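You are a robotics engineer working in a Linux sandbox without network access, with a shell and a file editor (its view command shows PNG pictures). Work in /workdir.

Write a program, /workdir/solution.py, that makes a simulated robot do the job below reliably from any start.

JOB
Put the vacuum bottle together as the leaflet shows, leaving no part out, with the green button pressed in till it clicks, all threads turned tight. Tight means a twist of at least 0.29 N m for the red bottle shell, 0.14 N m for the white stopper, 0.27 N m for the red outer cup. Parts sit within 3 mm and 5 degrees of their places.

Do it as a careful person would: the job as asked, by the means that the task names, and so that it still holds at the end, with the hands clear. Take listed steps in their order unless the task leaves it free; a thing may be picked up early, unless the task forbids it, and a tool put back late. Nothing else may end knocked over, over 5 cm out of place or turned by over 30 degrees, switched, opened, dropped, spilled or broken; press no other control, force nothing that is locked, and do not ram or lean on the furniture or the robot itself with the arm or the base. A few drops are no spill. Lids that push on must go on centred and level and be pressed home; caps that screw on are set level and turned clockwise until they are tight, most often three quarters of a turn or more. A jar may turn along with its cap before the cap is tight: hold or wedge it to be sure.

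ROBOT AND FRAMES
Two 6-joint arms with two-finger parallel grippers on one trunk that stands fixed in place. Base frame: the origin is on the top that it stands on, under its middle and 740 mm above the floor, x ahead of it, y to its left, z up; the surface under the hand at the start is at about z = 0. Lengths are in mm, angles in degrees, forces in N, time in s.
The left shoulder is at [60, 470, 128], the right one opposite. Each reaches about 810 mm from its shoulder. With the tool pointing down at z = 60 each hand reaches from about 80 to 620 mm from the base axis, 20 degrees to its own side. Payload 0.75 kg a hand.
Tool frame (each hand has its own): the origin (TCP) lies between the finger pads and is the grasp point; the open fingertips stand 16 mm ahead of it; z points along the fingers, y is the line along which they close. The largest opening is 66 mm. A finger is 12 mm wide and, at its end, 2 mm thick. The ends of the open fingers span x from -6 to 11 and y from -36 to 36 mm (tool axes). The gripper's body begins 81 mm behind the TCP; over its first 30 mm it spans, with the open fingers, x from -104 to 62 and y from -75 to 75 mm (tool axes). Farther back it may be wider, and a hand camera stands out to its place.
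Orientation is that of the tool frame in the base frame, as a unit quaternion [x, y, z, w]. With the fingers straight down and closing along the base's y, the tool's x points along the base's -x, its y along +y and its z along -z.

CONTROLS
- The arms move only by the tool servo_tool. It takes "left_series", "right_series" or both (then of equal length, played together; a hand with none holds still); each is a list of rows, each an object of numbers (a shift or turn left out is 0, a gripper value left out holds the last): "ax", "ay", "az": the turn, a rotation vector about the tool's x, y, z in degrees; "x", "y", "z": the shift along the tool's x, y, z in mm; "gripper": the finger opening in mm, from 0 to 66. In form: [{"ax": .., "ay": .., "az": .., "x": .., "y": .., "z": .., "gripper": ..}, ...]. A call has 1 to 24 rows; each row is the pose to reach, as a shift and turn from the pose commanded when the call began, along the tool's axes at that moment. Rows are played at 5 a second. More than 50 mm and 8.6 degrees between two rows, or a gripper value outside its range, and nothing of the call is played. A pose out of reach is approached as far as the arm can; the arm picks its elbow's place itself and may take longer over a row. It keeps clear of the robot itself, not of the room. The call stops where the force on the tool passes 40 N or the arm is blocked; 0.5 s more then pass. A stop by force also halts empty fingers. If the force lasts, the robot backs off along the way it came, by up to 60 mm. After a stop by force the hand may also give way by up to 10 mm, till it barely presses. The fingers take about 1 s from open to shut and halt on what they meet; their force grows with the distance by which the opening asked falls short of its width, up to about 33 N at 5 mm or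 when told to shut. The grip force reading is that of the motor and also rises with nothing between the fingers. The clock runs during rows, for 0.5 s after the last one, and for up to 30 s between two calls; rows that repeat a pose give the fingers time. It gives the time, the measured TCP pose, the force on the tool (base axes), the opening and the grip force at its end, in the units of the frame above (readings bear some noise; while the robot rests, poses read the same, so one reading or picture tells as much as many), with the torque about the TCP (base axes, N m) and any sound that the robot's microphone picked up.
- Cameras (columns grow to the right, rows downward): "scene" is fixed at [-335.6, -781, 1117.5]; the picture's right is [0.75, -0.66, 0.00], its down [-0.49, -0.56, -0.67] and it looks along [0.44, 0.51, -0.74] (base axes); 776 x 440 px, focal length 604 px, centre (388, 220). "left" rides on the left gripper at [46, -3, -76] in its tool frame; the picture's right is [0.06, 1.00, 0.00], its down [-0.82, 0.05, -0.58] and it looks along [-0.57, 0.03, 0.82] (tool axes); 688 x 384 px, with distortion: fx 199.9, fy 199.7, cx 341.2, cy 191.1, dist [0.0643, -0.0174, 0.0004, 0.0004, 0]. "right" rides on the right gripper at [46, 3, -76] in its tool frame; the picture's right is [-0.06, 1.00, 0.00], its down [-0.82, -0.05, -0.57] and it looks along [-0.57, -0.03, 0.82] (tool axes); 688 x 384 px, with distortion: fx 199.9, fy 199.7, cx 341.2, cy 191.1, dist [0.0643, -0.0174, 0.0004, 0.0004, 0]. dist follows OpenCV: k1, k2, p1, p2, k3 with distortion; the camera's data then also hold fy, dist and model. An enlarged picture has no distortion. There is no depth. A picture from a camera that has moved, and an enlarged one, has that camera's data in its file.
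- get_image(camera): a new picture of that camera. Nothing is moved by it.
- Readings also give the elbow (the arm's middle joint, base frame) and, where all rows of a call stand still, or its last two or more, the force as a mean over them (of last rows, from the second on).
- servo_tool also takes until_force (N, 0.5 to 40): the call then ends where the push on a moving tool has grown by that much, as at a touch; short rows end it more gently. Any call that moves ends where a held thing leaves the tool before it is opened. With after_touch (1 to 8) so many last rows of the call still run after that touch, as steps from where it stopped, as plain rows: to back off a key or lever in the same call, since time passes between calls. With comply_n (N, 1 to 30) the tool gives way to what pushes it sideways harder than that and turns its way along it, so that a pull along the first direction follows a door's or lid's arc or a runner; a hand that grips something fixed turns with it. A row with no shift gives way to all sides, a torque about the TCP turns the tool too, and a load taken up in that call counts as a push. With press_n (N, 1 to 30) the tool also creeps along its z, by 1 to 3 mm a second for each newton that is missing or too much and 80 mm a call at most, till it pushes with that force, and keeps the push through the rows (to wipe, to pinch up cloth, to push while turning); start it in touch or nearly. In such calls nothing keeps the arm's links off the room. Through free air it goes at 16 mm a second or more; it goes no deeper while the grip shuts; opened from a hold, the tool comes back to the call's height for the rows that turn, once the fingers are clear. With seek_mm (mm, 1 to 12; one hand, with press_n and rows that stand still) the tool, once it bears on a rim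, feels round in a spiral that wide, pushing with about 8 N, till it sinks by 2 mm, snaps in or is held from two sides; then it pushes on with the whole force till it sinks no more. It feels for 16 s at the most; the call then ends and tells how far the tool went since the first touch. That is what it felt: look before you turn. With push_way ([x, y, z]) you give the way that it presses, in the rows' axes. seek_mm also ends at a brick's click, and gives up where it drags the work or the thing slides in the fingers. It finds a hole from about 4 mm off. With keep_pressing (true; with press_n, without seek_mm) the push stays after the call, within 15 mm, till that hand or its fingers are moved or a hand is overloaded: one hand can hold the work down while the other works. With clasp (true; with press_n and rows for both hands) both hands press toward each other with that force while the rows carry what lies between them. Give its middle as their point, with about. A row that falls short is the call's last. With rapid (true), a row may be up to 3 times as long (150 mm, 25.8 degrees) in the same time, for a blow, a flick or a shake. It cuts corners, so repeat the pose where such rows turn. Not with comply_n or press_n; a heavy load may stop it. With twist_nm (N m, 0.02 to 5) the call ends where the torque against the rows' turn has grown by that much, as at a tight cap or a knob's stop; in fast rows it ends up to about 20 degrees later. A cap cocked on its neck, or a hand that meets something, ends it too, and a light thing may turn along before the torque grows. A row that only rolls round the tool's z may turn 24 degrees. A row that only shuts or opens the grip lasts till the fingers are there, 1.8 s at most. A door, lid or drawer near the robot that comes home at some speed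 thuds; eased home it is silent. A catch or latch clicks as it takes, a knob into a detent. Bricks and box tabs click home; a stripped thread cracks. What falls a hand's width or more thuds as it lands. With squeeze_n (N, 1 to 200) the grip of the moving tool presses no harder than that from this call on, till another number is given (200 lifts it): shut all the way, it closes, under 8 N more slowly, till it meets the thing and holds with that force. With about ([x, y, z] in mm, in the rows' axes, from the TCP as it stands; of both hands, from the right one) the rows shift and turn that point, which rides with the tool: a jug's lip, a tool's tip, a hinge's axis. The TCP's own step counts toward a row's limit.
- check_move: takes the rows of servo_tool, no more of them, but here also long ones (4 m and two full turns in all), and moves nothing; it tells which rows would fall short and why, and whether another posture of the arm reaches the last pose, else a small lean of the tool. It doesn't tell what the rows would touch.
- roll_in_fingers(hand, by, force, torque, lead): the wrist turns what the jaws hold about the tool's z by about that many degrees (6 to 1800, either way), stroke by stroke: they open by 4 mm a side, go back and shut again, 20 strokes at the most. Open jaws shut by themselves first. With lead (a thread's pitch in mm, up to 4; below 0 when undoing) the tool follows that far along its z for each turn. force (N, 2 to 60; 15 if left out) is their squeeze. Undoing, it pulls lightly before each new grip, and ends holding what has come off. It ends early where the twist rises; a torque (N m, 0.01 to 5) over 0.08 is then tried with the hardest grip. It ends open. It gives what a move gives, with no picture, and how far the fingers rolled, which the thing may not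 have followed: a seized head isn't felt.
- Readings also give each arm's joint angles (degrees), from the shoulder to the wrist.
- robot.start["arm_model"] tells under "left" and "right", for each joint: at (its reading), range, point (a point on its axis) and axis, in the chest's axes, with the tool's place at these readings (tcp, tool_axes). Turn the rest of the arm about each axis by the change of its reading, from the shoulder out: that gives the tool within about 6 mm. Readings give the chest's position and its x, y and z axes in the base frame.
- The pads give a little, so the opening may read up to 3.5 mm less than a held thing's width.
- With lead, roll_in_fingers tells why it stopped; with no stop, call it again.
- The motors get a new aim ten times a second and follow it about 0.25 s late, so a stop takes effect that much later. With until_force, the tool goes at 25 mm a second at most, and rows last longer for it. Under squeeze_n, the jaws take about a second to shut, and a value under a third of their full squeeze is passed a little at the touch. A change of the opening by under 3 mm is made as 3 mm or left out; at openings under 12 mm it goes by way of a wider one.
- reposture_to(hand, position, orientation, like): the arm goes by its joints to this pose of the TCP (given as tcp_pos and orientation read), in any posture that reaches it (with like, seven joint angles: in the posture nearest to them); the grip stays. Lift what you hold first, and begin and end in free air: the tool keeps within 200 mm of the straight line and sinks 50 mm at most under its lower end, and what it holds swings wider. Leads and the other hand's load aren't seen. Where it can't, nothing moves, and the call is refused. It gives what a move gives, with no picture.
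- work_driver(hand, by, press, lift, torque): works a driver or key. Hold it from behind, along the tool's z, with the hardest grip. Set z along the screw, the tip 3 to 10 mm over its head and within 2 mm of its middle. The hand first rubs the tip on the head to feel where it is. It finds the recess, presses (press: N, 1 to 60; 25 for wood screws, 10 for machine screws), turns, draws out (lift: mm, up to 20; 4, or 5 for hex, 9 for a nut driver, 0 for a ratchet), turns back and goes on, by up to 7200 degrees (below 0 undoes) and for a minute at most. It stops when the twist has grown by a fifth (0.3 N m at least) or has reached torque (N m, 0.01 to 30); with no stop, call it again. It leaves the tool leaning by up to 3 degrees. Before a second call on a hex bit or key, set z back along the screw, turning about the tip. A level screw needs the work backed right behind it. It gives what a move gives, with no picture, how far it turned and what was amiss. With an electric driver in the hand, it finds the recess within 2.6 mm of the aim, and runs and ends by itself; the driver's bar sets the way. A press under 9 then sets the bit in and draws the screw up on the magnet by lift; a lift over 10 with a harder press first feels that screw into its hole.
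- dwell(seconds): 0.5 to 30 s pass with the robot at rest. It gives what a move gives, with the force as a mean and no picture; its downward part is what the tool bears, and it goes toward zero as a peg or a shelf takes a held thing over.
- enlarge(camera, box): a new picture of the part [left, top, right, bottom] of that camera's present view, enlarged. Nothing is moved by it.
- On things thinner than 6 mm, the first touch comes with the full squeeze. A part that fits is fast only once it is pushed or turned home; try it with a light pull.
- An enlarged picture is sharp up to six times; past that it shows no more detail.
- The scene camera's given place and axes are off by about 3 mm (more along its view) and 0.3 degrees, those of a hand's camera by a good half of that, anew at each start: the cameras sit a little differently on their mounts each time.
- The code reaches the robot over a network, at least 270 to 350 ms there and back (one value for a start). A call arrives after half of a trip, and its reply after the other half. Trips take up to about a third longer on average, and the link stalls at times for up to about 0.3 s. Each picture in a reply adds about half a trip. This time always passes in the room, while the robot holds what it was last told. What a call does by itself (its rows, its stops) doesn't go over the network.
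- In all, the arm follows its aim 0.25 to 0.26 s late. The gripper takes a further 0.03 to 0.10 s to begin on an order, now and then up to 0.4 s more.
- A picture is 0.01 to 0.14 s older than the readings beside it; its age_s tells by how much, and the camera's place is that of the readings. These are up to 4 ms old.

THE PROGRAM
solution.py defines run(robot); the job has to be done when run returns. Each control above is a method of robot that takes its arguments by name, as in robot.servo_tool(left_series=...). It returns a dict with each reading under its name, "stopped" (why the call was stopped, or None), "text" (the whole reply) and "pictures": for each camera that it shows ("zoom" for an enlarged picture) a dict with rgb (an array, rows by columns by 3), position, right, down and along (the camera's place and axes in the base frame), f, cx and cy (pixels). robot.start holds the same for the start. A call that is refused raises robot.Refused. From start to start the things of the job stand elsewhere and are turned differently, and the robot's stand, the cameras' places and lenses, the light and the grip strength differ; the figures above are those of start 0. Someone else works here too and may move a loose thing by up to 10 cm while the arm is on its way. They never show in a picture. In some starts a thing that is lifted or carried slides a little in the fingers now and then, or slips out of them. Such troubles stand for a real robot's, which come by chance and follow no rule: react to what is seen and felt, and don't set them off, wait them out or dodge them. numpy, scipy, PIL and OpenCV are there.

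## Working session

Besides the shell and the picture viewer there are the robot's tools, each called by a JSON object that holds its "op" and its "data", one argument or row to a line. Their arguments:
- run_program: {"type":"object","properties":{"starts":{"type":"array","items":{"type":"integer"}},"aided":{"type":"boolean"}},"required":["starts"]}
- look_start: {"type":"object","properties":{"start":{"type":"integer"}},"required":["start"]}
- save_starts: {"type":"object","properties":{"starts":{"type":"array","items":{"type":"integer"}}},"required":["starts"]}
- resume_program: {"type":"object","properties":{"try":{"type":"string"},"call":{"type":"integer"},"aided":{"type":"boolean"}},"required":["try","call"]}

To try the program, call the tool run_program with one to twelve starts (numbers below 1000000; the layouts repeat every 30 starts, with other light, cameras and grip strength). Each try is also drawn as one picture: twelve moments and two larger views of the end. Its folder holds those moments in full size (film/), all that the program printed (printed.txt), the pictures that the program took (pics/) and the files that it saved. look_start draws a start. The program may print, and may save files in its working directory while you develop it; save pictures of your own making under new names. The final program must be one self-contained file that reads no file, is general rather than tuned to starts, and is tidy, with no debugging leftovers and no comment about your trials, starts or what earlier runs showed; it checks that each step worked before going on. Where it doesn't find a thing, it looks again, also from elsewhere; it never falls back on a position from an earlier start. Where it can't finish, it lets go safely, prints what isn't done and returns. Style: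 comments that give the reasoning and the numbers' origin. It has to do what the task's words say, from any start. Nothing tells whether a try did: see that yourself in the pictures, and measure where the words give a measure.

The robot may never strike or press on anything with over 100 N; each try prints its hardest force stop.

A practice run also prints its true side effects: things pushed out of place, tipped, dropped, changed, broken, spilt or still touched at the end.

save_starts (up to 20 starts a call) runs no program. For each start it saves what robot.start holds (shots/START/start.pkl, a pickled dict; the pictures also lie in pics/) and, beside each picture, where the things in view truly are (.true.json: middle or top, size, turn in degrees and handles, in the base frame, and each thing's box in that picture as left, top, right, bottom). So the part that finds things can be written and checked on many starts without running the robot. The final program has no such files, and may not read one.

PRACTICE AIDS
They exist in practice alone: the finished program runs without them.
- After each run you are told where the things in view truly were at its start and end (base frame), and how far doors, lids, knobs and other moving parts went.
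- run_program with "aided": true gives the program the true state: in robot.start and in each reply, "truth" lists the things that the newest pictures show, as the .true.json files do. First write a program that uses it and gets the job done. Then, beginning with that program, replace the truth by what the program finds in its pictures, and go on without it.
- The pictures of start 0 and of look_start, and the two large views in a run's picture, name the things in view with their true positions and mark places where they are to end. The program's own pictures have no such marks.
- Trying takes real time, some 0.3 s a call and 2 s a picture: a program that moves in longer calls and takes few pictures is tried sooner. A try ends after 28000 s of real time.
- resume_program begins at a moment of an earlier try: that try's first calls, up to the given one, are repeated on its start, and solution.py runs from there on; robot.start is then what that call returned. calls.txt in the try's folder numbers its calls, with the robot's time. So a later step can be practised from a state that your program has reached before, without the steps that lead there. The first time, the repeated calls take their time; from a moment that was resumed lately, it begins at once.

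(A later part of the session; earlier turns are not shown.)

```bash
cd /workdir && cat src/80_job.py
```

```text
# ---------------------------------------------------------------------------------------------
# Handling single parts.

class Hands:
    # Postures from which a hand's camera overlooks the table: (side, yaw, shoulder, elbow, pitch).
    LOOKOUTS = [('right', 30, -20, 90, 95), ('right', 0, -10, 80, 105), ('right', 60, -10, 80, 100),
                ('right', 25, -45, 115, 110), ('right', 75, -45, 115, 110), ('right', -15, -45, 115, 110),
                ('left', -40, -20, 90, 95), ('left', -10, -10, 80, 105), ('left', -65, -10, 80, 100),
                ('left', -35, -45, 115, 110), ('left', -80, -45, 115, 110)]

    def __init__(self, robot):
        self.belief = Belief(robot.start)
        self.arms = Arms(robot, self.belief)
        self.eyes = Eyes(self.arms, self.belief)
        self.planner = Planner(self.belief)
        self.parking = {}
        self.gripped = {}  # the opening at which each hand came to hold something

    def go(self, side, joints, opening=None):
        held = next((name for name in PARTS if self.belief.holder(name) == side), None)
        stations = self.planner.route(side, joints, opening or self.belief.opening[side], held)
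        if stations is None:
            raise Setback('there is no free way')
        self.arms.travel(side, stations, 0.8 if held else 1, opening=opening)

    def park(self, *sides):
        for side in sides:
            if abs(self.belief.true_joints(side) - self.parking[side]).max() > 8 * DEG:
                self.go(side, self.parking[side], FULL_OPENING)

    def withdraw(self, side):
        """Draws open fingers away from what lies between them: backward, or sideways at the arm's full stretch."""
        hand, pieces = self.belief.locate(side), self.planner.obstacles(side) + self.planner.floor()
        options = []
        for way in ((0, 0, -BACK_OFF), (0, 0, -BACK_OFF / 2), (55, 0, -15), (-55, 0, -15), (55, 0, 0), (-55, 0, 0)):
            joints = joints_for(side, hand @ shift(way))
            if leeway(joints) > -2 * DEG:
                options.append((self.planner.gap(side, joints, self.belief.opening[side], pieces), way))
        for gap, way in options:
            if gap > min(8, max(options)[0] - 1):
                return self.arms.line(side, hand @ shift(way))

    def reach(self, name, side, grasp):
        """Brings the open fingers round a part, with a look from afar and two from close by."""
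        belief, arms, eyes = self.belief, self.arms, self.eyes
        planned = belief.locate(name)

        def goal(back):
            if not belief.knows(name):
                raise Setback('it is no longer where it was')
            pose = belief.locate(name)
            if (length(twist_between(planned, pose, PARTS[name].centre)[:3]) > 15
                    or angle_between(planned[:3, 2], pose[:3, 2]) > 15 * DEG):
                raise Setback('it lies otherwise than was thought')
            if name != 'ring':  # a round part's turn about its own axis means nothing
                pose = shift(pose[:3, 3] - planned[:3, 3]) @ swing(planned[:3, 2], pose[:3, 2], planned[:3, 3]) @ planned
            return pose @ grasp @ shift(-EZ * back)

        def confirm():
            if name not in eyes.look(side, np.r_[eyes.skin(name), carry(belief.locate(side), FINGERTIP[None])], 2):
                if not belief.knows(name) or belief.tint(eyes.view, name)[1] < 0.2:
                    belief.forget(name)

        self.park(other(side))
        self.go(side, joints_for(side, goal(BACK_OFF)), GRIPS[name].opening)
        eyes.look(side)
        if eyes.missing():
            eyes.scan(side)
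        goal(0)
        eyes.examine(side, name)
        near = min(BACK_OFF, max(0, 16 - carry(inverse(grasp), PARTS[name].skin)[:, 2].min()) + 6)
        arms.line(side, goal(near))
        confirm()
        arms.settle(side, goal(near), tolerance=1, slack=3)
        arms.line(side, goal(0), 8)
        confirm()
        arms.settle(side, goal(0), tolerance=1, slack=1.2)
        if length(twist_between(belief.locate(side), goal(0), FINGERTIP)[:3]) > 4:
            raise Setback('the fingers did not get round it')

    def seize(self, name, side):
        """Shuts the fingers slowly: a quick grip would shoot a round part out of them."""
        grip = GRIPS[name]
        width = self.arms.grip(side, *np.arange(min(self.belief.opening[side], grip.opening), grip.shut, -3.1), grip.shut)
        log('GRIP', name, width)
        self.gripped[side] = width
        if not max(grip.width - 5, 1) < width < grip.width + 3:
            raise Setback('the fingers did not close on it')

    def loosen_grip(self, name, side):
        self.arms.follow(side, [self.belief.true_joints(side)], learn=False)  # takes the strain off the arm
        self.arms.grip(side, *(GRIPS[name].width + np.array([3, 6, 10])))
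        self.gripped.pop(side, None)

    def check_hold(self, name, side, points=None, magnify=2):
        """Looks how a part sits in the fingers; it may have slid, or slipped out."""
        belief = self.belief
        belief.loosen(name, spread(0.7, 1))
        seen = name in self.eyes.look(side, points, magnify)
        log('HOLD', name, seen, belief.opening[side], belief.tint(self.eyes.view, name))
        if belief.opening[side] < self.gripped[side] - 1.8 and not seen or not seen and belief.tint(self.eyes.view, name)[1] < 0.1:
            belief.forget(name)
            raise Setback('it slipped out of the fingers')

    def pick(self, name, side, grasp, rise):
        belief = self.belief
        self.reach(name, side, grasp)
        self.seize(name, side)
        belief.attach(name, side)
        belief.loosen(name, spread(1.5, 2))
        self.arms.line(side, shift(EZ * rise) @ belief.locate(side), 8)
        self.check_hold(name, side, self.eyes.skin(name))

    def aligned(self, name, side, target):
        """The hand's pose, near its present one, that puts the held part on the target's axis."""
        hand, part = self.belief.locate(side), self.belief.locate(name)
        if name == 'ring':
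            return target @ inverse(part) @ hand
        return shift(target[:3, 3] - part[:3, 3]) @ swing(part[:3, 2], target[:3, 2], part[:3, 3]) @ hand

    def hover(self, name, side, target):
        """Lines the held part up with a target, which is a function because each look may correct it."""
        belief = self.belief
        for round_number in range(4):
            goal, point = self.aligned(name, side, target()), belief.relative(name, side)[:3, 3]
            miss = twist_between(belief.locate(side), goal, point)
            log('MISS', miss[:3], miss[3:] / DEG, 'sd', np.sqrt(np.diag(belief.doubt(name, 'foot')))[:3])
            self.arms.settle(side, goal, point, slack=2.5)
            if round_number and length(miss[:2]) < 1:
                break
            self.check_hold(name, side, self.eyes.skin(name, *belief.stack()[-2:]), 3)

    def sink(self, name, side, target, height, force=0, stride=8):
        """Lowers the held part along the vertical of a target, in strides so that no great force
        builds up, until it is at a height over it or bears on something. Returns its height."""
        def level():
            return self.belief.locate(name)[2, 3] - target[2, 3]

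        push = 0
        while True:
            before = level()
            goal = max(height, before - stride)
            path = self.arms.straight(side, self.aligned(name, side, shift(EZ * goal) @ target), 4)
            if self.arms.follow(side, path + path[-1:] * 2, np.r_[np.zeros(len(path)), push / 2, push], learn=False):
                raise Setback('the hand was stopped')
            log('SINK', name, 'to', float(goal), 'F', push, 'got', self.belief.locate(name)[:3, 3] - target[:3, 3])
            if level() < height + 1.2:
                return level()
            if before - level() < max(0.4 * (before - goal), 0.7):
                if push >= force:
                    return level()
                push = min(force, push + 4)

    def let_go(self, name, side, parent):
        belief = self.belief
        self.loosen_grip(name, side)
        belief.attach(name, parent)
        belief.loosen(name, spread(1.5, 2))
        if parent:
            belief.loosen(parent, spread((2, 2, 0), 0))
        self.withdraw(side)

    def set_down(self, name, side, place, grasp):
        self.park(other(side))
        self.go(side, joints_for(side, shift(EZ * 40) @ place @ grasp))
        self.check_hold(name, side)
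        self.arms.line(side, self.aligned(name, side, shift(EZ * 12) @ place), 8)
        self.check_hold(name, side)
        self.arms.settle(side, self.aligned(name, side, shift(EZ * 8) @ place), slack=2.5)
        self.sink(name, side, place, -3, 2, 5)
        self.let_go(name, side, None)
        self.eyes.look(side)

    def bear_down(self, side, pose, most, home):
        """Pushes the hand straight down from a pose, harder whenever it sticks, until it bears with the most
        force or something clicks. Returns how far it sank; home is how far it is meant to."""
        arms, force, sunk = self.arms, 4, pose[2, 3] - self.belief.locate(side)[2, 3]
        while True:
            goal = shift(-EZ * (sunk + np.clip(home - sunk, 0, 3))) @ pose
            stopped = arms.follow(side, [joints_for(side, goal)] * 2, force, learn=False)
            before, sunk = sunk, pose[2, 3] - self.belief.locate(side)[2, 3]
            log('PUSH', force, 'sunk', sunk, 'off', (self.belief.locate(side) - pose)[:2, 3], 'F', arms.reply[side + '_force'], arms.sounds[-1])
            if stopped or 'snap' in arms.sounds[-1] or sunk > home + 6 or force >= most and sunk - before < 0.7:
                return sunk
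            if sunk - before < 1.5:
                force = min(most, force + 5)


# ---------------------------------------------------------------------------------------------
# The job.

class Fit:
    """How a part goes on, in heights over its seat: where it has to thread into a narrow place, where the
    fingers let go of it, and whether it then bears on the stack or is still free."""

    def __init__(self, gates, release=0, bears=True):
        self.gates, self.release, self.bears = gates, release, bears


# The threads are 6 mm long. The gasket sticks on the neck's tip. The bumper has to be let go where the
# finger inside it comes near the shell's shoulder, and slides on from there.
FITS = {
    'cushion': Fit([12]), 'liner': Fit([14]), 'gasket': Fit([21.6], 17.6, False), 'shell': Fit([155, 16], 6),
    'bumper': Fit([172], 110, False), 'ring': Fit([37, 25], 2, False), 'strainer': Fit([34]), 'stopper': Fit([18], 6),
    'button': Fit([5], 2, False), 'inner cup': Fit([39, 30]), 'outer cup': Fit([61, 17], 6),
}
# The twist that the job asks for in N m, and the push in N that keeps the foot from turning along.
THREADS = {'shell': (0.29, 10), 'stopper': (0.14, 6), 'outer cup': (0.27, 6)}


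class Job(Hands):
    TRIES = 8  # for each part

    def __init__(self, robot):
        super().__init__(robot)
        self.done = ['foot']

    def seat(self, name):
        """Where a part belongs; the ring's eye points to the right, as in the leaflet's top view."""
        base = {'liner': 'cushion', 'gasket': 'liner'}.get(name, 'foot')
        if not self.belief.knows(base):
            raise Setback('the bottle is no longer where it was')
        return shift(carry(self.belief.locate(base), EZ * (PARTS[name].seat - PARTS[base].seat))) @ turn(-EZ * 92 * DEG)

    def misfit(self, name):
        """How far a part is off its seat: sideways, upward and by tilt."""
        pose, seat = self.belief.locate(name), self.seat(name)
        offset = carry(pose, PARTS[name].centre) - carry(seat, PARTS[name].centre)
        return length(offset[:2]), offset[2], angle_between(pose[:3, 2], EZ)

    def entry(self, name):
        """How far above its seat a part is well clear of the stack."""
        return max(PARTS[n].seat + PARTS[n].height for n in self.done) - PARTS[name].seat + 20

    def on_seat(self, name):
        """Whether a part lies where the fingers are meant to leave it, or lower."""
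        if self.belief.bodies[name].parent != 'foot':
            return False
        sideways, height, tilt = self.misfit(name)
        log('ON SEAT?', name, sideways, height, tilt / DEG)
        return sideways < 4 and height < FITS[name].release + 4.5 and tilt < (15 if name == 'gasket' else 7) * DEG

    # ----- finding

    def begin(self):
        if not self.eyes.find_board():
            for side in SIDES:
                self.arms.travel(side, [np.r_[0, FOLDED[0][:2], 0, FOLDED[0][2], 0] * DEG])
            if not self.eyes.find_board():
                raise Setback('the board was not found')
        self.parking = {side: self.planner.aside(side) for side in SIDES}
        log('PARKING', [q / DEG for q in self.parking.values()])

    def find_all(self, name):
        """Brings the belief up to date before a part is fetched; what the scene camera misses, the hands look for."""
        belief, eyes = self.belief, self.eyes

        def scan_stack(camera):
            if name in eyes.missing() and belief.knows('foot') and name in self.handled:
                eyes.seek_on_stack(camera, name, np.arange(0, self.entry(name) - 10, 10))

        self.park(*SIDES)
        scan_stack('scene')
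        eyes.survey()
        for side, yaw, shoulder, elbow, pitch in self.LOOKOUTS:
            if not eyes.missing():
                break
            log('LOOKOUT', side, yaw, eyes.missing())
            self.park(other(side))
            self.go(side, np.array([yaw, shoulder, elbow, 0, pitch, 0]) * DEG, FULL_OPENING)
            eyes.scan(side)
            scan_stack(side)
        if not (belief.knows(name) and belief.knows('foot')):
            raise Setback('it was not found')

    # ----- bringing a part to its seat

    def seat_stations(self, name):
        release = FITS[name].release
        return self.planner.stations(name, GRIPS[name].width + 6, shift(EZ * release) @ self.seat(name),
                                     self.entry(name) - release)

    def best_stopover(self, name, arrival):
        """The place on the board from which a part is best taken on; arrival(place) is (cost, ...) of getting there."""
        planner, seat, best = self.planner, self.seat_stations(name), (np.inf, None, None)
        for lying, places in enumerate(planner.resting_places(name)):
            for place in places:
                way = arrival(place)
                if way[0] < best[0]:
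                    onward = planner.cheapest(name, planner.stations(name, GRIPS[name].opening, place, 40), seat)[0]
                    cost = way[0] + min(onward, 25 + 10 * lying)  # a further stopover may still help
                    if cost < best[0]:
                        best = (cost, place, way)
            if best[0] < 20:
                break
        return best

    def fetch(self, name):
        """Picks a part up, for its seat if one grasp will do for both ends. Returns whether it does."""
        planner, grip, source = self.planner, GRIPS[name], self.belief.locate(name)
        sideways, height, tilt = self.misfit(name)
        rise = max(40, self.entry(name) - height) if sideways < 20 else 40
        take, inverted = planner.stations(name, grip.opening, source, rise), tilt > 130 * DEG
        cost, side, grasp = planner.cheapest(name, take, self.seat_stations(name), inverted)
        log('PLAN', name, cost, side)
        direct = cost < 16
        if not direct:
            total, _, way = self.best_stopover(name, lambda place: planner.cheapest(
                name, take, planner.stations(name, grip.width + 6, place, 40), inverted))
            log('STOPOVER', total, way and way[:2])
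            direct = cost < total + 4
            if not direct and way is None:
                raise Setback('no hand can get at it')
            side, grasp = (side, grasp) if direct else way[1:]
        self.handled.add(name)
        self.pick(name, side, grasp, rise)
        return direct

    def stop_over(self, name):
        """Sets the held part down where another grasp, or the other hand, can take it."""
        side = self.belief.holder(name)
        base = inverse(self.belief.relative(name, side))
        cost, place, way = self.best_stopover(
            name, lambda place: self.planner.best_station(side, name, base, GRIPS[name].width + 6, place, 40))
        log('SET DOWN', cost, place is not None and place[:3, 2:].T)
        if way is None:
            raise Setback('there is no place to set it down')
        self.set_down(name, side, place, way[1])

    def put_on(self, name):
        """Takes the held part to its seat and lets it go there."""
        belief, fit, side = self.belief, FITS[name], self.belief.holder(name)
        base = inverse(belief.relative(name, side))
        for release in fit.release + np.array([0, 1.5, 3]):  # a deep grip has to let go a little earlier
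            cost, grasp = self.planner.best_station(side, name, base, GRIPS[name].width + 6,
                                                    shift(EZ * release) @ self.seat(name), self.entry(name) - release)
            if grasp is not None:
                break
        else:
            return self.stop_over(name)
        log('HOVER', name, cost, release)
        self.park(other(side))
        self.go(side, joints_for(side, shift(EZ * self.entry(name)) @ self.seat(name) @ grasp))
        belief.loosen(name, spread(1, 1.5))
        belief.loosen('foot', spread((2, 2, 0), 0))
        self.check_hold(name, side)
        self.eyes.look('scene', self.eyes.skin(name, *self.done))
        for gate in fit.gates:
            self.thread_in(name, side, gate, max(gate - 8, release))
        height = self.sink(name, side, self.seat(name), release - 3 * fit.bears, 8 * fit.bears)
        if height > release + 4.5:
            raise Setback('it does not go down to its seat')
        self.let_go(name, side, 'foot')
        if name == 'bumper':
            self.eyes.seek_on_stack(side, name, np.arange(0, 130, 10))
        self.inspect(name, side)

    def thread_in(self, name, side, gate, below):
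        """Lowers the held part past a narrow place; where it catches, it is lifted and tried again a little aside."""
        if self.misfit(name)[1] > gate + 50:
            self.sink(name, side, self.seat(name), gate + 15, stride=20)
        for offset in ((0, 0), (0, 0), (1.5, 0), (-1.5, 0), (0, 1.5), (0, -1.5)):
            def target(height=gate + 5):
                return shift((*offset, height)) @ self.seat(name)

            self.hover(name, side, target)
            if self.sink(name, side, target(0), below, 4) < below + 3.5:
                return
            self.arms.line(side, shift(EZ * 8) @ self.belief.locate(side), 4)
            self.belief.loosen(name, spread(1.5, 2))
            self.belief.loosen('foot', spread((1.5, 1.5, 0), 0))
        raise Setback('it catches on the rim')

    def inspect(self, name, side):
        """Looks at a part on the stack with the hand's camera, and with the scene's once that hand is out of the way."""
        seen = []
        for camera in (side, 'scene'):
            if self.belief.knows(name):
                seen += self.eyes.look(camera, self.eyes.skin(name, *self.done), 6 if camera == 'scene' else 2)
            self.park(side)
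        if name not in seen:
            self.belief.forget(name)
            raise Setback('it is not seen on the bottle')

    # ----- making it fast

    def press(self, name, opening, most, offset=0):
        """Pushes a part down with the fingertips, over its axis or at an offset from it."""
        belief, arms, height = self.belief, self.arms, self.misfit(name)[1]
        best = (np.inf,)
        for lean, side in itertools.product((0, 15, -15, 30, -30, 45, -45), SIDES):
            cost = (lean / 20) ** 2
            if cost < best[0]:
                more, grasp = self.planner.best_station(side, name, pressing_pose((offset, 0, PARTS[name].height), lean * DEG),
                                                        opening, self.seat(name), height + 30)
                if cost + more < best[0]:
                    best = (cost + more, side, grasp, lean)
        log('PRESS', name, best[0], best[1:2], best[3:])
        if len(best) == 1:
            raise Setback('no hand can press it')
        side, grasp = best[1:3]

        def above(gap):
            if not belief.knows(name):
                raise Setback('it is no longer where it was')
            return shift(belief.locate(name)[:3, 3] - self.seat(name)[:3, 3] + EZ * gap) @ self.seat(name) @ grasp

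        self.park(other(side))
        self.go(side, joints_for(side, above(30)), opening)
        self.eyes.look(side)
        arms.line(side, above(5), 6)
        self.eyes.look(side, self.eyes.skin(name), 3)
        arms.settle(side, above(4), slack=2.5)
        start, height = above(0), self.misfit(name)[1]
        arms.line(side, start, 3, learn=False)
        sunk = self.bear_down(side, start, most, height)
        arms.follow(side, [belief.true_joints(side)], learn=False)
        arms.line(side, shift(EZ * 30) @ start, 6)
        belief.put(name, shift(EZ * (PARTS[name].seat + max(0, height - sunk))), spread((1, 1, 3), 3), 'foot')
        self.inspect(name, side)

    def screw(self, name):
        """Turns a part that sits on its thread clockwise, stroke by stroke, until it is tight."""
        belief, arms, grip = self.belief, self.arms, GRIPS[name]
        side = min(SIDES, key=lambda side: length(belief.centre('foot') - SHOULDER[side]))
        belief.assume(name, 'foot', self.upright(name, self.misfit(name)[1]), spread((0.7, 0.7, 50), (0.7, 0.7, 50)))
        # Near its full stretch the arm can stand over the bottle, but has to come in leaning.
        stations = self.planner.stations(name, grip.opening, belief.locate(name), 0)
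        lean = min((0, 15, -15, 30, -30), key=lambda lean: stations(side, lean, False)[0] + (lean / 20) ** 2)
        cost, grasp = stations(side, lean, False)
        log('SCREW', name, side, lean, cost)
        if grasp is None:
            raise Setback('no hand can get at it')
        self.reach(name, side, grasp)
        grasp = grasp @ inverse(grip.pose(lean * DEG)) @ grip.pose(0)
        arms.line(side, belief.locate(name) @ grasp, 5)
        twists = [0]
        for _ in range(5):  # the threads take two turns, which is a little over two strokes
            self.wind_back(name, side)
            self.seize(name, side)
            tight = self.stroke(name, side, twists)
            self.loosen_grip(name, side)
            if tight:
                break
        self.withdraw(side)
        self.inspect(name, side)
        if not tight:
            raise Setback('it did not get tight')

    def upright(self, name, height):
        """A part's pose on the foot's axis at a height over its seat, turned about that axis as it is."""
        pose = self.belief.relative(name, 'foot')
        return shift(EZ * (PARTS[name].seat + height)) @ swing(pose[:3, 2], EZ) @ shift(-pose[:3, 3]) @ pose

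    def wind_back(self, name, side):
        """Turns the open fingers round a part to the start of the wrist's range, and centres them by a look."""
        belief, base = self.belief, GRIPS[name].pose(0)

        def hand(spin):
            pose = shift(belief.locate(name)[:3, 3]) @ base
            return turn(EZ * (joints_for(side, pose)[5] - spin), belief.locate(name)[:3, 3]) @ pose

        spins = np.linspace(belief.true_joints(side)[5], -160 * DEG, 41)[1:]
        if self.arms.follow(side, [joints_for(side, hand(spin)) for spin in spins]):
            raise Setback('the hand was stopped')
        belief.loosen('foot', spread((1.5, 1.5, 0), 0))
        self.eyes.look(side, self.eyes.skin(name), 2)
        if not belief.knows(name):
            raise Setback('it is no longer where it was')
        self.arms.settle(side, hand(spins[-1]), PAD, slack=1.5)

    def stroke(self, name, side, twists):
        """One clockwise stroke, with the twists read on the way added to a list. Returns whether it got tight.

        The wrist's own friction adds up to 0.05 N m to the reading and a free thread reads up to 0.10.
        Half as much again as is asked will do; so will a few steps safely over it, where the grip slips first.
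        """
        belief, (asked, push) = self.belief, THREADS[name]
        start, axis, turned = belief.locate(side), belief.locate(name)[:3, 3], 0
        tight = False
        while turned < 320 and not tight:
            step = min(6 if twists[-1] > 0.15 else 20, 320 - turned)
            lowered = shift(EZ * (belief.locate(side)[2, 3] - start[2, 3] - 0.2))
            path = [joints_for(side, lowered @ turn(-EZ * (turned + step * share) * DEG, axis) @ start)
                    for share in (0.25, 0.5, 0.75, 1)]
            if self.arms.follow(side, path, push, learn=False):
                raise Setback('the hand was stopped')
            turned += step
            twists.append(self.arms.twist(side))
            log('TURN', turned, 'M', twists[-1], 'dz', belief.locate(side)[2, 3] - start[2, 3], 'w', belief.opening[side], self.arms.sounds[-1].replace('None', ''))
            tight = twists[-1] > 1.5 * asked + 0.05 or sum(twist > asked + 0.08 for twist in twists) > 5
        height = 0 if tight else max(0, self.misfit(name)[1] - 3 * turned / 360)
        belief.put(name, self.upright(name, height), spread((0.4, 0.4, 2.5), 0.4), 'foot')
        return tight

    def make_fast(self, name):
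        """Screws or presses a part home, and checks by eye that it is."""
        if name in THREADS:
            self.screw(name)
        elif name == 'button':
            heard = len(self.arms.sounds)
            self.press(name, 6, 26)
            if not any('snap' in sound for sound in self.arms.sounds[heard:]):
                raise Setback('it did not click')
        elif name == 'gasket':
            self.press(name, 35.5, 24)  # the fingers slide down on either side of the liner's neck
        elif name == 'bumper' and self.misfit(name)[1] > 2.5:
            self.press(name, 0, 20, 47)
        sideways, height, tilt = self.misfit(name)
        log('SEATED?', name, sideways, height, tilt / DEG)
        if sideways > 3 or height > 3 or tilt > 5 * DEG:
            raise Setback('it is not home')
        play = {'cushion': 0.6, 'liner': 0.8, 'gasket': 1, 'bumper': 0.8, 'ring': 1.2, 'strainer': 1, 'inner cup': 1.2}
        self.belief.assume(name, 'foot', self.upright(name, 0),
                           spread((play.get(name, 0.3),) * 2 + (0.5,), (0.5, 0.5, 50)))

    # ----- the whole

    def advance(self, name):
        """Takes a part from wherever it is to its place."""
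        belief = self.belief
        if not belief.holder(name) and not self.on_seat(name):
            self.find_all(name)
            if not self.on_seat(name) and not self.fetch(name):
                return self.stop_over(name)
        if belief.holder(name):
            self.put_on(name)
        if self.on_seat(name):
            self.make_fast(name)
            self.done.append(name)

    def recover(self, name):
        """Gets the hands out of whatever went wrong; a part that is still held is lifted clear of the stack."""
        belief, arms = self.belief, self.arms
        for side in SIDES:
            try:
                if side in arms.adrift:
                    arms.anchor(side)
                if belief.holder(name) == side:
                    self.check_hold(name, side)
                    sideways, height, _ = self.misfit(name)
                    if sideways < 20 and height < self.entry(name):
                        arms.line(side, shift(EZ * (self.entry(name) - height)) @ belief.locate(side), 8)
                    continue
            except Setback:
                if belief.holder(name) == side:
                    continue
            try:
                if side in self.gripped:
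                    self.loosen_grip(name, side)
                if abs(belief.true_joints(side) - self.parking[side]).max() > 8 * DEG:
                    self.withdraw(side)
                    self.park(side)
            except Setback:
                pass  # the next try plans a new way from here

    def assemble(self):
        self.handled = set()
        tries = dict.fromkeys(PARTS, 0)
        self.begin()
        while len(self.done) < len(PARTS):
            name = list(PARTS)[len(self.done)]
            tries[name] += 1
            if tries[name] > self.TRIES:
                break
            log('STEP', name, tries[name])
            try:
                self.advance(name)
            except Setback as setback:
                log('SETBACK', name, setback)
                print(f'{name}: {setback}')
                self.recover(name)
            # A part that was knocked off again has to be put back, and so has all that came after it.
            self.done = list(itertools.takewhile(self.belief.stack().__contains__, self.done))
        self.park(*SIDES)


def run(robot):
    job = Job(robot)
    try:
        job.assemble()
    except Setback as setback:
        print(setback)
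    left = list(PARTS)[len(job.done):]
    print('Not done: ' + ', '.join(left) if left else 'The bottle is put together.')
```

```bash
cd /workdir && cat dev/hooks.py dev/build.py dev/plan0.py dev/L dev/P dev/resume.py dev/lib.py dev/lay.py
```

```text
# ======================= development hooks =======================
import pickle, time, json, base64, zlib
np.set_printoptions(precision=2, suppress=True, linewidth=220)
TRUE_NAMES = dict(zip(PARTS, ['bottle foot','orange cushion','bottle liner','white gasket','red bottle shell','grey bumper ring','yellow carrying ring','tea strainer','white stopper','green pouring button','cream inner cup','red outer cup']))
class Dev:
    f = None; calls = 0; data = []; truth = {}; fresh = {}; t = 0; marks = []; snap = True
def log(*a):
    if Dev.f is None: Dev.f = open('log.txt', 'w', buffering=1)
    print(f'[{Dev.calls} {Dev.t:.0f}s]', *[f'{x:.2f}' if isinstance(x, float) else x for x in a], file=Dev.f)
def _wrap(cls, name):
    def deco(fn):
        old = getattr(cls, name)
        setattr(cls, name, lambda self, *a, **k: fn(old, self, *a, **k))
    return deco
@_wrap(Arms, 'call')
def _(old, self, control, **k):
    try: r = old(self, control, **k)
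    except Exception as e:
        Dev.calls += 1; log('REFUSED', control, e); raise
    Dev.calls += 1; Dev.t = r.get('time', Dev.t)
    if 'truth' in r and r.get('pictures'):
        Dev.fresh = {t['name']: t for t in r['truth']}; Dev.truth.update(Dev.fresh)
    Dev.data.append(dict(n=Dev.calls, control=control, args=k, aim=dict(self.aim), q=dict(self.belief.joints), err=self.belief.offsets.copy(),
                         r={a: b for a, b in r.items() if a != 'pictures'}))
    extra = [l for l in r['text'].split('\n') if not l.startswith(('left', 'right', 'chest', 'time')) and l.strip()]
    if control != 'enlarge':
        side = k.get('hand') or ('left' if 'left_series' in k else 'right')
        log('  .', control[:5], side[0], len(k.get(side + '_series', [])), 'tcp', self.belief.locate(side)[:3, 3].round(1), 'lag', (self.aim[side] - self.belief.joints[side]) / DEG,
            'F', r[side + '_force'], 'M', r[side + '_wrist_torque'], 'w', r[side + '_width'], r[side + '_finger_force'], r['stopped'] or '', ' | '.join(extra)[:400])
    return r
def true_error(belief, name):
    t = Dev.fresh.get(TRUE_NAMES.get(name))
    if not t or not belief.knows(name): return ''
    T = belief.locate(name); c = carry(T, PARTS[name].middle if name == 'ring' else PARTS[name].centre)
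    return f"err{(c - t['centre']).round(1)} tilt {angle_between(T[:3, 2], EZ) / DEG:.1f}/{t['tilt']}"
@_wrap(Belief, 'match')
def _(old, self, view, name, *a, **k):
    m = old(self, view, name, *a, **k); m.name = name; m.taken = False
    if m.quality:
        m.jump = twist_between(self.relative(name, view.camera), m.pose, self.pivot(name)); Dev.marks.append(m)
    return m
@_wrap(Belief, 'accept')
def _(old, self, view, name, m):
    m.taken = True; old(self, view, name, m)
def draw(view, marks, path):
    im = np.ascontiguousarray(cv2.resize((255 * (view.rgb / 255.) ** .75).astype(np.uint8), None, fx=1.25, fy=1.25, interpolation=cv2.INTER_CUBIC)[..., ::-1])
    for m in marks:
        for u, s in zip(view.project(m.edges.points), m.support):
            cv2.circle(im, tuple((((u + .5) * 1.25 - .5) * 16).astype(int)), 13, ((255, 255, 0) if s > .4 else (255, 90, 0)) if m.taken else (255, 0, 255), -1, cv2.LINE_AA, 4)
    cv2.putText(im, path.split('.')[0], (4, 16), 0, .55, (0, 255, 255), 1, cv2.LINE_AA)
    cv2.imwrite(path, im, [cv2.IMWRITE_JPEG_QUALITY, 88])
def state_of(b):
    return dict(offsets=b.offsets.copy(), covariance=b.covariance.copy(), joints=dict(b.joints), opening=dict(b.opening), bodies={n: (o.parent, o.pose, o.known) for n, o in b.bodies.items()})
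def restore(b, s):
    b.offsets, b.covariance, b.joints, b.opening = s['offsets'].copy(), s['covariance'].copy(), dict(s['joints']), dict(s['opening'])
    for n, (p, T, *k) in s['bodies'].items(): b.bodies[n].parent, b.bodies[n].pose, b.bodies[n].known = p, T, (k or [True])[0]
@_wrap(Eyes, 'update')
def _(old, self, view, *a, **k):
    Dev.marks = []
    if Dev.snap: pickle.dump(dict(state=state_of(self.belief), camera=view.camera, truth=Dev.fresh), open(f's{Dev.calls:03d}.pkl', 'wb'))
    out = old(self, view, *a, **k)
    log('LOOK', view.camera, f'f{view.focal:.0f}')
    for m in Dev.marks:
        log('     ', '+' if m.taken else '-', f'{m.name:10s} q{m.quality:.2f} vis{m.share:.2f} n{len(m.edges)} sur{m.surprise:.1f} jump', m.jump[:3].round(1), (m.jump[3:] / DEG).round(1), true_error(self.belief, m.name))
    for side in SIDES:
        if view.camera.startswith(side): log('      joints', self.belief.offsets[self.belief.errors[side]] / DEG)
    draw(view, Dev.marks, f'v{Dev.calls:03d}.jpg')
    return out
def true_pose(name):
    t = Dev.truth[TRUE_NAMES[name]]; P = PARTS[name]
    T = turn(EZ * t['yaw'] * DEG) @ turn(EY * (t['tilt'] * DEG if t['tilt'] in (90, 180) else 0))
    return shift(np.array(t['centre'])) @ T @ shift(-(P.middle if name == 'ring' else P.centre))
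def checkpoint(job, tag):
    a = job.arms
    pickle.dump(dict(state=state_of(job.belief), mounts=job.belief.mounts, aim=a.aim, bias=a.bias, adrift=a.adrift, calls=Dev.calls, truth=Dev.truth,
                     lenses={c: (v.focal, v.centre, v.size) for c, v in job.eyes.lenses.items()},
                     job={k: v for k, v in vars(job).items() if k not in ('belief', 'arms', 'eyes', 'planner')}), open(f'ck_{tag}.pkl', 'wb'))
    log('CHECKPOINT', tag)
def resumed(robot):
    c = pickle.loads(zlib.decompress(base64.b64decode(RESUME)))
    robot.start['pictures'] = {k: dict(rgb=np.zeros((s[1], s[0], 3), np.uint8), f=f, cx=m[0] + .5, cy=m[1] + .5, position=[0, 0, 0], right=EX, down=EY, along=EZ) for k, (f, m, s) in c['lenses'].items()}
    for side in SIDES:
        q = c['state']['joints'][side]
        robot.start.setdefault(side + '_joint angles', list(np.insert(q / DEG * READING_SIGN[side], 2, 0))); robot.start.setdefault(side + '_tcp_pos', tool_pose(side, q)[:3, 3]); robot.start.setdefault(side + '_width', 0)
    job = Job(robot); a = job.arms
    restore(job.belief, c['state']); job.belief.mounts = c['mounts']; a.aim, a.bias, a.adrift = c['aim'], c['bias'], c['adrift']
    vars(job).update(c['job']); Dev.calls = c['calls']; Dev.truth = c['truth']
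    return job
_run = run
def run(robot):
    if 'truth' in robot.start: Dev.truth = {t['name']: t for t in robot.start['truth']}
    t0 = time.process_time()
    try: experiment(resumed(robot)) if 'RESUME' in globals() else _run(robot)
    except Exception:
        import traceback; log(traceback.format_exc()); print(traceback.format_exc()[-200:])
    finally:
        log('END cpu', time.process_time() - t0); pickle.dump(Dev.data, open('data.pkl', 'wb'))
"""build.py [final | extra files...]: joins src/*.py (and the dev hooks) into solution.py"""
import sys, glob
parts = [open(f).read().strip('\n') for f in sorted(glob.glob('/workdir/src/*.py'))]
if sys.argv[1:] != ['final']:
    parts += [open(f).read() for f in sys.argv[1:] if 'late' not in f] + [open('/workdir/dev/hooks.py').read()] + [open(f).read() for f in sys.argv[1:] if 'late' in f]
if sys.argv[1:] == ['final']:
    parts = ['\n'.join(l for l in p.split('\n') if not l.lstrip().startswith('log(')) for p in parts]
text = '\n\n\n'.join(parts) + '\n'
compile(text, 'solution.py', 'exec')
open('/workdir/solution.py', 'w').write(text)
print(text.count('\n'), 'lines')
# offline: which grasps/stopovers the planner picks in each layout
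import sys; sys.path.insert(0,'/workdir/dev')
from col import *
class R: pass
def full(k):
    T=truth_of(k)
    for d in glob.glob(f'/workdir/runs/028_start{k+30}'):
        for x in pickle.load(open(d+'/data.pkl','rb')):
            for t in x['r'].get('truth') or []: T[t['name']]=t
    return T
Dev.f=open('/dev/null','w')
for k in map(int,sys.argv[1:]):
    r=R();r.start=pickle.load(open(f'/workdir/shots/{k}/start.pkl','rb'));job=Job(r);b=job.belief;Dev.truth=full(k);job.handled=set()
    c=Dev.truth['bottle work board']['centre'];b.put('board',shift([c[0],c[1],0]),spread(.3,.02))
    for n in PARTS:
        if TRUE_NAMES[n] in Dev.truth: b.put(n,true_pose(n),spread(.5,.1))
    b.put('foot',shift([308,c[1],8]),spread(.5,.1))
    for s in SIDES: b.joints[s]=job.planner.aside(s)
    out=[];t0=time.process_time()
    for n in list(PARTS)[1:]:
        txt=n[:4]+':'
        for _ in range(3):
            if not b.knows(n): txt+='?';break
            got={}
            job.pick=lambda name,side,grasp,rise:got.update(side=side,grasp=grasp)
            try: direct=job.fetch(n)
            except Setback as e: txt+='FAIL';break
            side,grasp=got['side'],got['grasp'];lean=angle_between(-grasp[:3,2],EZ)/DEG;txt+=f'{side[0]}{lean:.0f}'
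            if direct:
                cost=job.planner.cheapest(n,job.planner.stations(n,GRIPS[n].opening,b.locate(n),40),job.seat_stations(n))[0]
                if cost>8: txt+=f'({cost:.0f})'
                break
            cost,place,way=job.best_stopover(n,lambda place:job.planner.best_station(side,n,grasp,GRIPS[n].width+6,place,40))
            if way is None: txt+='NOPLACE';break
            b.put(n,place,spread(.5,.1));txt+='>' if place[2,2]>.9 else '>L'
        out.append(txt);b.put(n,shift(EZ*PARTS[n].seat)@turn(-EZ*np.pi/2),spread(.5,.1),'foot');job.done.append(n)
    print(k,f'y{c[1]:.0f}',' '.join(out),f'{time.process_time()-t0:.0f}s',flush=True)
#!/bin/bash
# L RUN [from] [to] : short log without per-call and per-fit lines;  V=1 adds calls, V=2 adds fits
d=$(ls -d /workdir/runs/$(printf %03d ${1%%_*})_start$( [[ $1 == *_* ]] && echo ${1##*_} || echo '*') | head -1)
awk -v a=${2:-0} -v b=${3:-99999} -v V=${V:-0} '{ if ($1 ~ /^\[[0-9]+$/) n=substr($1,2)+0; if(n<a||n>b) next;
 if ($3==".") { if (V==1||V==3|| $0 ~ /stopped/) print; next } if ($3=="+"||$3=="-"||$3=="joints"||$3=="LOOK") { if (V>=2) print; next } print }' $d/log.txt | cut -c1-${W:-220}
#!/bin/bash
# P RUN part [from] [to]: log with the fits of one part only
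V=${V:-2} /workdir/dev/L $1 $3 $4 | awk -v p="$2" '{ if ($3=="LOOK"||$3=="joints") next; if (($3=="+"||$3=="-") && $4 !~ p) next; print }' | sed 's/  */ /g'
"""resume.py RUN TAG: writes /tmp/late_resume.py with that checkpoint"""
import sys,glob,zlib,base64,pickle
n,_,s=sys.argv[1].partition('_');d=sorted(glob.glob(f'/workdir/runs/{int(n):03d}_start{s or "*"}'))[0]
raw=open(f'{d}/ck_{sys.argv[2]}.pkl','rb').read()
open('/tmp/late_resume.py','w').write('RESUME = %r\n'%base64.b64encode(zlib.compress(raw)).decode())
print(d,'call',pickle.loads(raw)['calls'])
import sys,glob,pickle,json,os
os.environ['OPENBLAS_NUM_THREADS']='1'
from PIL import Image
src='\n\n'.join(open(f).read() for f in sorted(glob.glob('/workdir/src/*.py')))+'\n'+open('/workdir/dev/hooks.py').read()
open('/tmp/libsrc.py','w').write(src);exec(compile(src,'/tmp/libsrc.py','exec'))
Dev.f=sys.stdout;Dev.snap=False
def rundir(k):
    k=str(k);n,_,s=k.partition('_');return sorted(glob.glob(f'/workdir/runs/{int(n):03d}_start{s or "*"}'))[0]
def load_pic(d,n,kind='zoom'):
    calls=[x['n'] for x in pickle.load(open(d+'/data.pkl','rb')) if x['control']=='enlarge'];fs=sorted(glob.glob(d+'/pics/*_zoom.png'),key=lambda f:int(os.path.basename(f).split('_')[0]))
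    f=fs[len(fs)-len(calls)+calls.index(n)];j=json.load(open(f[:-3]+'json'));j['rgb']=np.array(Image.open(f).convert('RGB'));return j
_B=None
def snapshot(k,n):
    global _B
    d=rundir(k);s=pickle.load(open(f'{d}/s{n:03d}.pkl','rb'))
    b=Belief(pickle.load(open('/workdir/shots/0/start.pkl','rb')) if _B is None else _B)
    if _B is None: _B=pickle.load(open('/workdir/shots/0/start.pkl','rb'))
    restore(b,s['state']);Dev.fresh=s['truth'];Dev.truth.update(s['truth'])
    return b,View(s['camera'],load_pic(d,n))
def crop(view,pieces,size=760,dots=True,gamma=.7):
    e=Edges(view,pieces,[]);lo,hi=e.pixels.min(0)-12,e.pixels.max(0)+12;c=(lo+hi)/2;s=size/(hi-lo).max();W=int(min(size,(hi-lo)[0]*s+20))
    M=np.array([[s,0,W/2-s*c[0]],[0,s,size/2-s*c[1]]])
    im=cv2.warpAffine((255*(view.rgb/255.)**gamma).astype(np.uint8),M,(W,size),flags=cv2.INTER_CUBIC)
    if dots:
        for u in (e.pixels-c)*s+[W/2,size/2]: cv2.circle(im,tuple((u*16).astype(int)),14,(0,255,255),-1,cv2.LINE_AA,4)
    return im
def row(ims,out='/tmp/a.png'): cv2.imwrite(out,np.hstack(ims)[...,::-1])
import json,sys
for s in map(int,sys.argv[1:]):
    T={}
    for c in('scene','left','right'):
        j=json.load(open(f'/workdir/shots/{s%30}/pics/000_{c}.true.json'))
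        for t in (j if isinstance(j,list) else j.get('things',j)): T[t['name']]=t
    print(s,' '.join(f"{n.split()[-1] if 'ring' not in n.split()[-1] and 'cup' not in n else n.split()[1]}({t['centre'][0]:.0f},{t['centre'][1]:.0f},{t['centre'][2]:.0f}"+(f" t{t['tilt']} y{t['yaw']:.0f}" if t['tilt'] or 'carry' in n else '')+")" for n,t in T.items() if n not in('leaflet','yellow teacloth','bottle work board')))
```

```bash
cd /workdir && python3 dev/build.py && python3 dev/lay.py 10 22 7 && cat dev/col.py | head -30
```

```text
2253 lines
10 cushion(187,-32,20) liner(475,-84,81) gasket(216,-468,14) bumper(442,-309,23) carrying(462,285,12 t0 y-125) strainer(412,9,30) inner(391,116,30) shell(476,160,51 t90 y-109) stopper(239,261,23) button(290,-511,9 t90 y-11) outer(388,-459,41) foot(308,-40,18)
22 cushion(173,152,19 t16 y-135) liner(318,-210,81) gasket(210,-291,14) bumper(385,-352,23) carrying(344,316,12 t0 y-115) strainer(441,-111,30) inner(490,-23,30) shell(334,114,51 t90 y-121) stopper(218,231,23) button(289,-521,7 t180 y46) outer(515,-390,41) foot(308,-40,18)
7 cushion(208,52,20) liner(318,-110,81) gasket(230,-268,14) bumper(464,-214,23) carrying(433,446,12 t0 y-175) strainer(489,149,30) inner(426,43,30) shell(343,223,51 t90 y-5) stopper(210,342,23) button(309,-335,15) outer(531,-359,41) foot(308,60,18)
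import sys; sys.path.insert(0,'/workdir/dev')
from lib import *
def truth_of(s):
    T={}
    for c in('scene','left','right'):
        for t in json.load(open(f'/workdir/shots/{s%30}/pics/000_{c}.true.json'))['things']: T[t['name']]=t
    return T
def seeded(s):
    st=pickle.load(open(f'/workdir/shots/{s}/start.pkl','rb'));b=Belief(st);Dev.truth=truth_of(s);Dev.fresh=Dev.truth
    c=Dev.truth['bottle work board']['centre'];b.put('board',shift([c[0],c[1],0]),spread(.3,.02))
    for n in PARTS:
        if TRUE_NAMES[n] in Dev.truth: b.put(n,true_pose(n),spread(.5,.1))
    return b,View('scene camera',st['pictures']['scene'])
def labels(b,v,step=1):
    ys,xs=np.mgrid[0:v.size[1]:step,0:v.size[0]:step];rays=v.rays(np.c_[xs.ravel(),ys.ravel()]);into=inverse(b.locate(v.camera))
    B=b.locate('board')
    items=[('table',Shape(box((-430,370),(-680,600),(-9,0)),step=500),into@B),('wood',Shape(BOARD.solids[0],step=300),into@B),('x',LEAFLET,into@B),('x',CLOTH,into@B)]
    items+=[(n,PARTS[n],into@b.locate(n)) for n in PARTS if b.knows(n)]+[('x',s,p) for s,p in b.screens(v.camera,list(PARTS))]
    W=np.array([s.pierce(inverse(p)[:3,3],rays@p[:3,:3]) for _,s,p in items]);k=W.argmin(0);names=np.array([i[0] for i in items])[k];names[~np.isfinite(W.min(0))]='x'
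    return names.reshape(xs.shape)
def collect(b,v,step,er):
    L=labels(b,v,step);img=v.log[::step,::step];out={}
    for n in set(L.ravel())-{'x'}:
        m=cv2.erode(np.uint8(L==n),np.ones((er,er),np.uint8))>0
        if m.sum()>5: out[n]=img[m][np.random.permutation(m.sum())[:600]]
    return out
if __name__=='__main__':
    R=[]
    for s in range(30):
        b,v=seeded(s)
```

{"op": "run_program", "data": {
  "starts": [7],
  "aided": true
}}

```text
start 7: the program ran to its end; ended at 708 s after 403 calls; force stops 0; side effects: none; picture: runs/029_start7/film.png
truly, at the start (base frame, mm): orange cushion middle [208.0, 52.0, 20.0], turned 93.0 degrees; bottle liner middle [318.0, -110.0, 81.0], turned -90.0 degrees; white gasket middle [230.0, -268.0, 14.0], turned 5.0 degrees; grey bumper ring middle [464.0, -214.0, 23.0], turned 149.0 degrees; yellow carrying ring middle [433.0, 446.0, 12.0], turned -175.0 degrees; tea strainer middle [489.0, 149.0, 30.0], turned -81.0 degrees; cream inner cup middle [426.0, 43.0, 30.0], turned 99.0 degrees; red bottle shell middle [343.0, 223.0, 51.0], turned -5.0 degrees; white stopper middle [210.0, 342.0, 23.0], turned 178.0 degrees; green pouring button middle [309.0, -335.0, 15.0], turned 61.0 degrees; red outer cup middle [531.0, -359.0, 41.0], turned -68.0 degrees; bottle foot middle [308.0, 60.0, 18.0], turned -90.0 degrees; bottle work board middle [363.0, 60.0, 10.0], turned -90.0 degrees; leaflet middle [656.0, 60.0, 133.0], turned -90.0 degrees
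truly, at the end (base frame, mm): orange cushion middle [308.0, 57.0, 28.0], turned 56.0 degrees; bottle liner middle [309.0, 57.0, 98.0], turned -89.0 degrees; white gasket middle [309.0, 58.0, 155.0], turned 33.0 degrees; grey bumper ring middle [308.0, 57.0, 31.0], turned -144.0 degrees; yellow carrying ring middle [433.0, 446.0, 12.0], turned -175.0 degrees; tea strainer middle [489.0, 149.0, 30.0], turned -81.0 degrees; cream inner cup middle [426.0, 43.0, 30.0], turned 99.0 degrees; red bottle shell middle [308.0, 58.0, 102.0], turned 46.0 degrees; white stopper middle [210.0, 342.0, 23.0], turned 178.0 degrees; green pouring button middle [309.0, -335.0, 15.0], turned 61.0 degrees; red outer cup middle [531.0, -359.0, 41.0], turned -68.0 degrees; yellow teacloth middle [307.0, -504.0, 26.0], its own corners [[310.0, -473.0, 1.0], [400.0, -546.0, 1.0], [336.0, -447.0, 1.0], [192.0, -516.0, 1.0]], 17% lying open
bumper: it is not seen on the bottle
bumper: no hand can get at it
bumper: no hand can press it
bumper: no hand can press it
bumper: no hand can press it
bumper: no hand can press it
bumper: no hand can press it
bumper: no hand can press it
Not done: bumper, ring, strainer, stopper, button, inner cup, outer cup
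```

```bash
cd /workdir && dev/L 29 | cut -c1-170 | grep -v "^\[.*\] \(TURN\|SINK\|MISS\)" | head -120
```

```text
[1 0s] PARKING [array([ -5., -35., 120.,   0.,  85.,   0.]), array([-30., -35., 120.,   0.,  85.,   0.])]
[1 0s] STEP cushion 1
[7 14s] FOUND shell scene camera 1.01 128.43
[7 14s] FOUND foot scene camera 1.14 169.43
[7 14s] FOUND cushion scene camera 1.23 106.02
[7 14s] FOUND liner scene camera 0.98 111.76
[7 14s] FOUND stopper scene camera 1.21 59.08
[7 14s] FOUND inner cup scene camera 1.12 51.09
[7 14s] FOUND bumper scene camera 0.97 116.81
[7 14s] FOUND ring scene camera 0.97 61.48
[7 14s] FOUND strainer scene camera 0.93 39.36
[17 14s] FOUND outer cup scene camera 0.96 111.81
[19 14s] LOOKOUT right 30 ['gasket', 'button']
[21 40s] FOUND button right camera 1.11 40.29
[22 40s] LOOKOUT right 0 ['gasket']
[24 47s] LOOKOUT right 60 ['gasket']
[29 54s] LOOKOUT right 25 ['gasket']
[32 61s] FOUND gasket right camera 0.92 111.28
[32 61s] PLAN cushion 0.43 left
[41 80s]   . servo l 7 tcp [214.6  54.1  35. ] lag [-0.27 -0.67 -0.11  0.16  0.2  -0.14] F [-0.5, 0.5, -0.1] M [0.0, -0.06, 0.02] w 55.60 4.30 stopped in row 7 (left hand
[42 82s] GRIP cushion 56.00
[44 84s] HOLD cushion True 56.00 (np.float64(1.0), np.float64(0.8256678645697084))
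[44 84s] HOVER cushion 0.11 0.00
[47 88s] HOLD cushion True 56.00 (np.float64(1.0), np.float64(0.8440396922089399))
[50 92s] HOLD cushion True 56.00 (np.float64(1.0), np.float64(0.805527777972497))
[62 117s] ON SEAT? cushion 0.71 0.33 0.43
[62 117s] SEATED? cushion 0.71 0.33 0.43
[62 117s] STEP liner 1
[65 117s] PLAN liner 1.07 right
[78 142s] GRIP liner 31.60
[80 144s] HOLD liner True 31.60 (np.float64(0.7991803278688525), np.float64(0.4745281313347933))
[80 144s] HOVER liner 0.03 0.00
[82 148s] HOLD liner True 31.60 (np.float64(0.8630705394190872), np.float64(0.6666712067556285))
[89 157s] HOLD liner True 31.60 (np.float64(0.8040816326530612), np.float64(0.553883286599509))
[95 164s] HOLD liner True 31.60 (np.float64(0.7991803278688525), np.float64(0.5749855620416017))
[101 171s] HOLD liner True 31.60 (np.float64(0.7991803278688525), np.float64(0.5649789129736749))
[115 197s] ON SEAT? liner 1.04 0.47 1.12
[115 197s] SEATED? liner 1.04 0.47 1.12
[115 197s] STEP gasket 1
[118 197s] PLAN gasket 1.51 right
[126 215s] GRIP gasket 3.60
[128 217s] HOLD gasket True 3.60 (np.float64(0.6868686868686869), np.float64(0.8186367675973508))
[128 217s] HOVER gasket 0.12 17.60
[130 223s] HOLD gasket True 3.60 (np.float64(0.6852791878172588), np.float64(0.8865859176250707))
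[137 231s] HOLD gasket True 3.60 (np.float64(0.6871794871794872), np.float64(0.9057360997601395))
[140 234s] HOLD gasket True 3.20 (np.float64(0.7085427135678392), np.float64(0.9203921719231304))
[154 259s] ON SEAT? gasket 0.87 18.55 2.41
[154 259s] PRESS gasket 0.04 ('left',) (0,)
[160 271s] PUSH 4 sunk 3.59 off [-0.15 -0.62] F [2.0, -2.3, 11.4] None
[161 272s] PUSH 4 sunk 3.84 off [-0.1  -0.69] F [0.7, -2.9, 14.2] None
[162 274s] PUSH 9 sunk 6.81 off [-0.79 -0.03] F [0.1, -0.9, 14.8] None
[163 275s] PUSH 9 sunk 10.82 off [-0.45 -0.55] F [1.1, -1.1, 14.1] None
[164 277s] PUSH 9 sunk 15.64 off [-0.33 -0.58] F [1.9, -1.7, 14.9] None
[165 278s] PUSH 9 sunk 18.54 off [-0.21 -0.87] F [1.5, -2.4, 16.0] None
[166 280s] PUSH 9 sunk 18.55 off [-0.19 -0.99] F [1.5, -2.2, 17.9] None
[167 281s] PUSH 14 sunk 18.65 off [-0.36 -0.59] F [1.1, -2.7, 22.1] None
[168 282s] PUSH 19 sunk 18.58 off [-0.79  0.2 ] F [1.2, -1.0, 26.2] None
[169 284s] PUSH 24 sunk 18.57 off [-0.86  0.26] F [0.8, -1.6, 28.4] None
[174 293s] SEATED? gasket 0.88 0.19 0.90
[174 293s] STEP shell 1
[177 293s] PLAN shell 5.71 left
[189 318s] GRIP shell 49.20
[191 320s] HOLD shell True 49.20 (np.float64(0.9508196721311475), np.float64(0.061404858730489946))
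[191 320s] HOVER shell 0.57 6.00
[195 334s] HOLD shell True 49.20 (np.float64(0.9552845528455285), np.float64(0.19890874356546684))
[202 343s] HOLD shell True 49.20 (np.float64(0.9551020408163265), np.float64(0.20532463850037733))
[206 347s] HOLD shell True 49.20 (np.float64(0.9551020408163265), np.float64(0.2228856938901446))
[217 369s] HOLD shell True 49.20 (np.float64(0.9551020408163265), np.float64(0.2415593210100286))
[231 395s] ON SEAT? shell 1.06 11.03 2.21
[231 395s] STEP shell 2
[231 395s] ON SEAT? shell 1.06 11.03 2.21
[234 395s] ON SEAT? shell 1.02 11.10 2.21
[234 395s] PLAN shell 1.06 left
[242 412s] GRIP shell 48.80
[245 418s] HOLD shell True 48.80 (np.float64(0.7943548387096774), np.float64(0.4054086992109526))
[245 418s] HOVER shell 0.03 6.00
[247 420s] HOLD shell True 48.80 (np.float64(0.8362068965517241), np.float64(0.39933240779774937))
[250 423s] HOLD shell True 48.80 (np.float64(0.7943548387096774), np.float64(0.40834411292785444))
[261 445s] HOLD shell True 48.80 (np.float64(0.7943548387096774), np.float64(0.4162009177800114))
[277 472s] ON SEAT? shell 1.16 8.01 1.33
[277 472s] SCREW shell left 0 0.09
[291 502s] GRIP shell 49.20
[317 554s] GRIP shell 49.20
[341 603s] GRIP shell 48.80
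[353 624s] SEATED? shell 0.39 -1.62 0.19
[353 624s] STEP bumper 1
[356 624s] PLAN bumper 1.36 right
[365 644s] GRIP bumper 2.80
[367 646s] HOLD bumper True 2.80 (np.float64(0.8191489361702128), np.float64(0.8252878042562736))
[367 646s] HOVER bumper 0.23 110.00
[369 652s] HOLD bumper True 2.80 (np.float64(0.8235294117647058), np.float64(0.7286978875062289))
[376 660s] HOLD bumper True 2.80 (np.float64(0.8181818181818182), np.float64(0.6744866043658911))
[394 690s] GONE bumper bumper 0.75 -0.31
[394 690s] ON STACK? bumper 0
[396 700s] SETBACK bumper it is not seen on the bottle
[396 700s] STEP bumper 2
[397 700s] ON STACK? bumper 1.23
[400 700s] ON SEAT? bumper 4.41 3.37 0.74
[400 700s] PLAN bumper inf None
[400 700s] STOPOVER inf None
[400 700s] SETBACK bumper no hand can get at it
[400 700s] STEP bumper 3
[400 700s] ON SEAT? bumper 4.41 3.37 0.74
[403 700s] ON SEAT? bumper 3.93 2.69 0.92
[403 700s] ON SEAT? bumper 3.93 2.69 0.92
[403 700s] PRESS bumper inf () ()
[403 700s] SETBACK bumper no hand can press it
[403 700s] STEP bumper 4
[403 700s] ON SEAT? bumper 3.93 2.69 0.92
[403 700s] ON SEAT? bumper 3.93 2.69 0.92
[403 700s] PRESS bumper inf () ()
[403 700s] SETBACK bumper no hand can press it
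[403 700s] STEP bumper 5
[403 700s] ON SEAT? bumper 3.93 2.69 0.92
[403 700s] ON SEAT? bumper 3.93 2.69 0.92
[403 700s] PRESS bumper inf () ()
[403 700s] SETBACK bumper no hand can press it
[403 700s] STEP bumper 6
[403 700s] ON SEAT? bumper 3.93 2.69 0.92
[403 700s] ON SEAT? bumper 3.93 2.69 0.92
```

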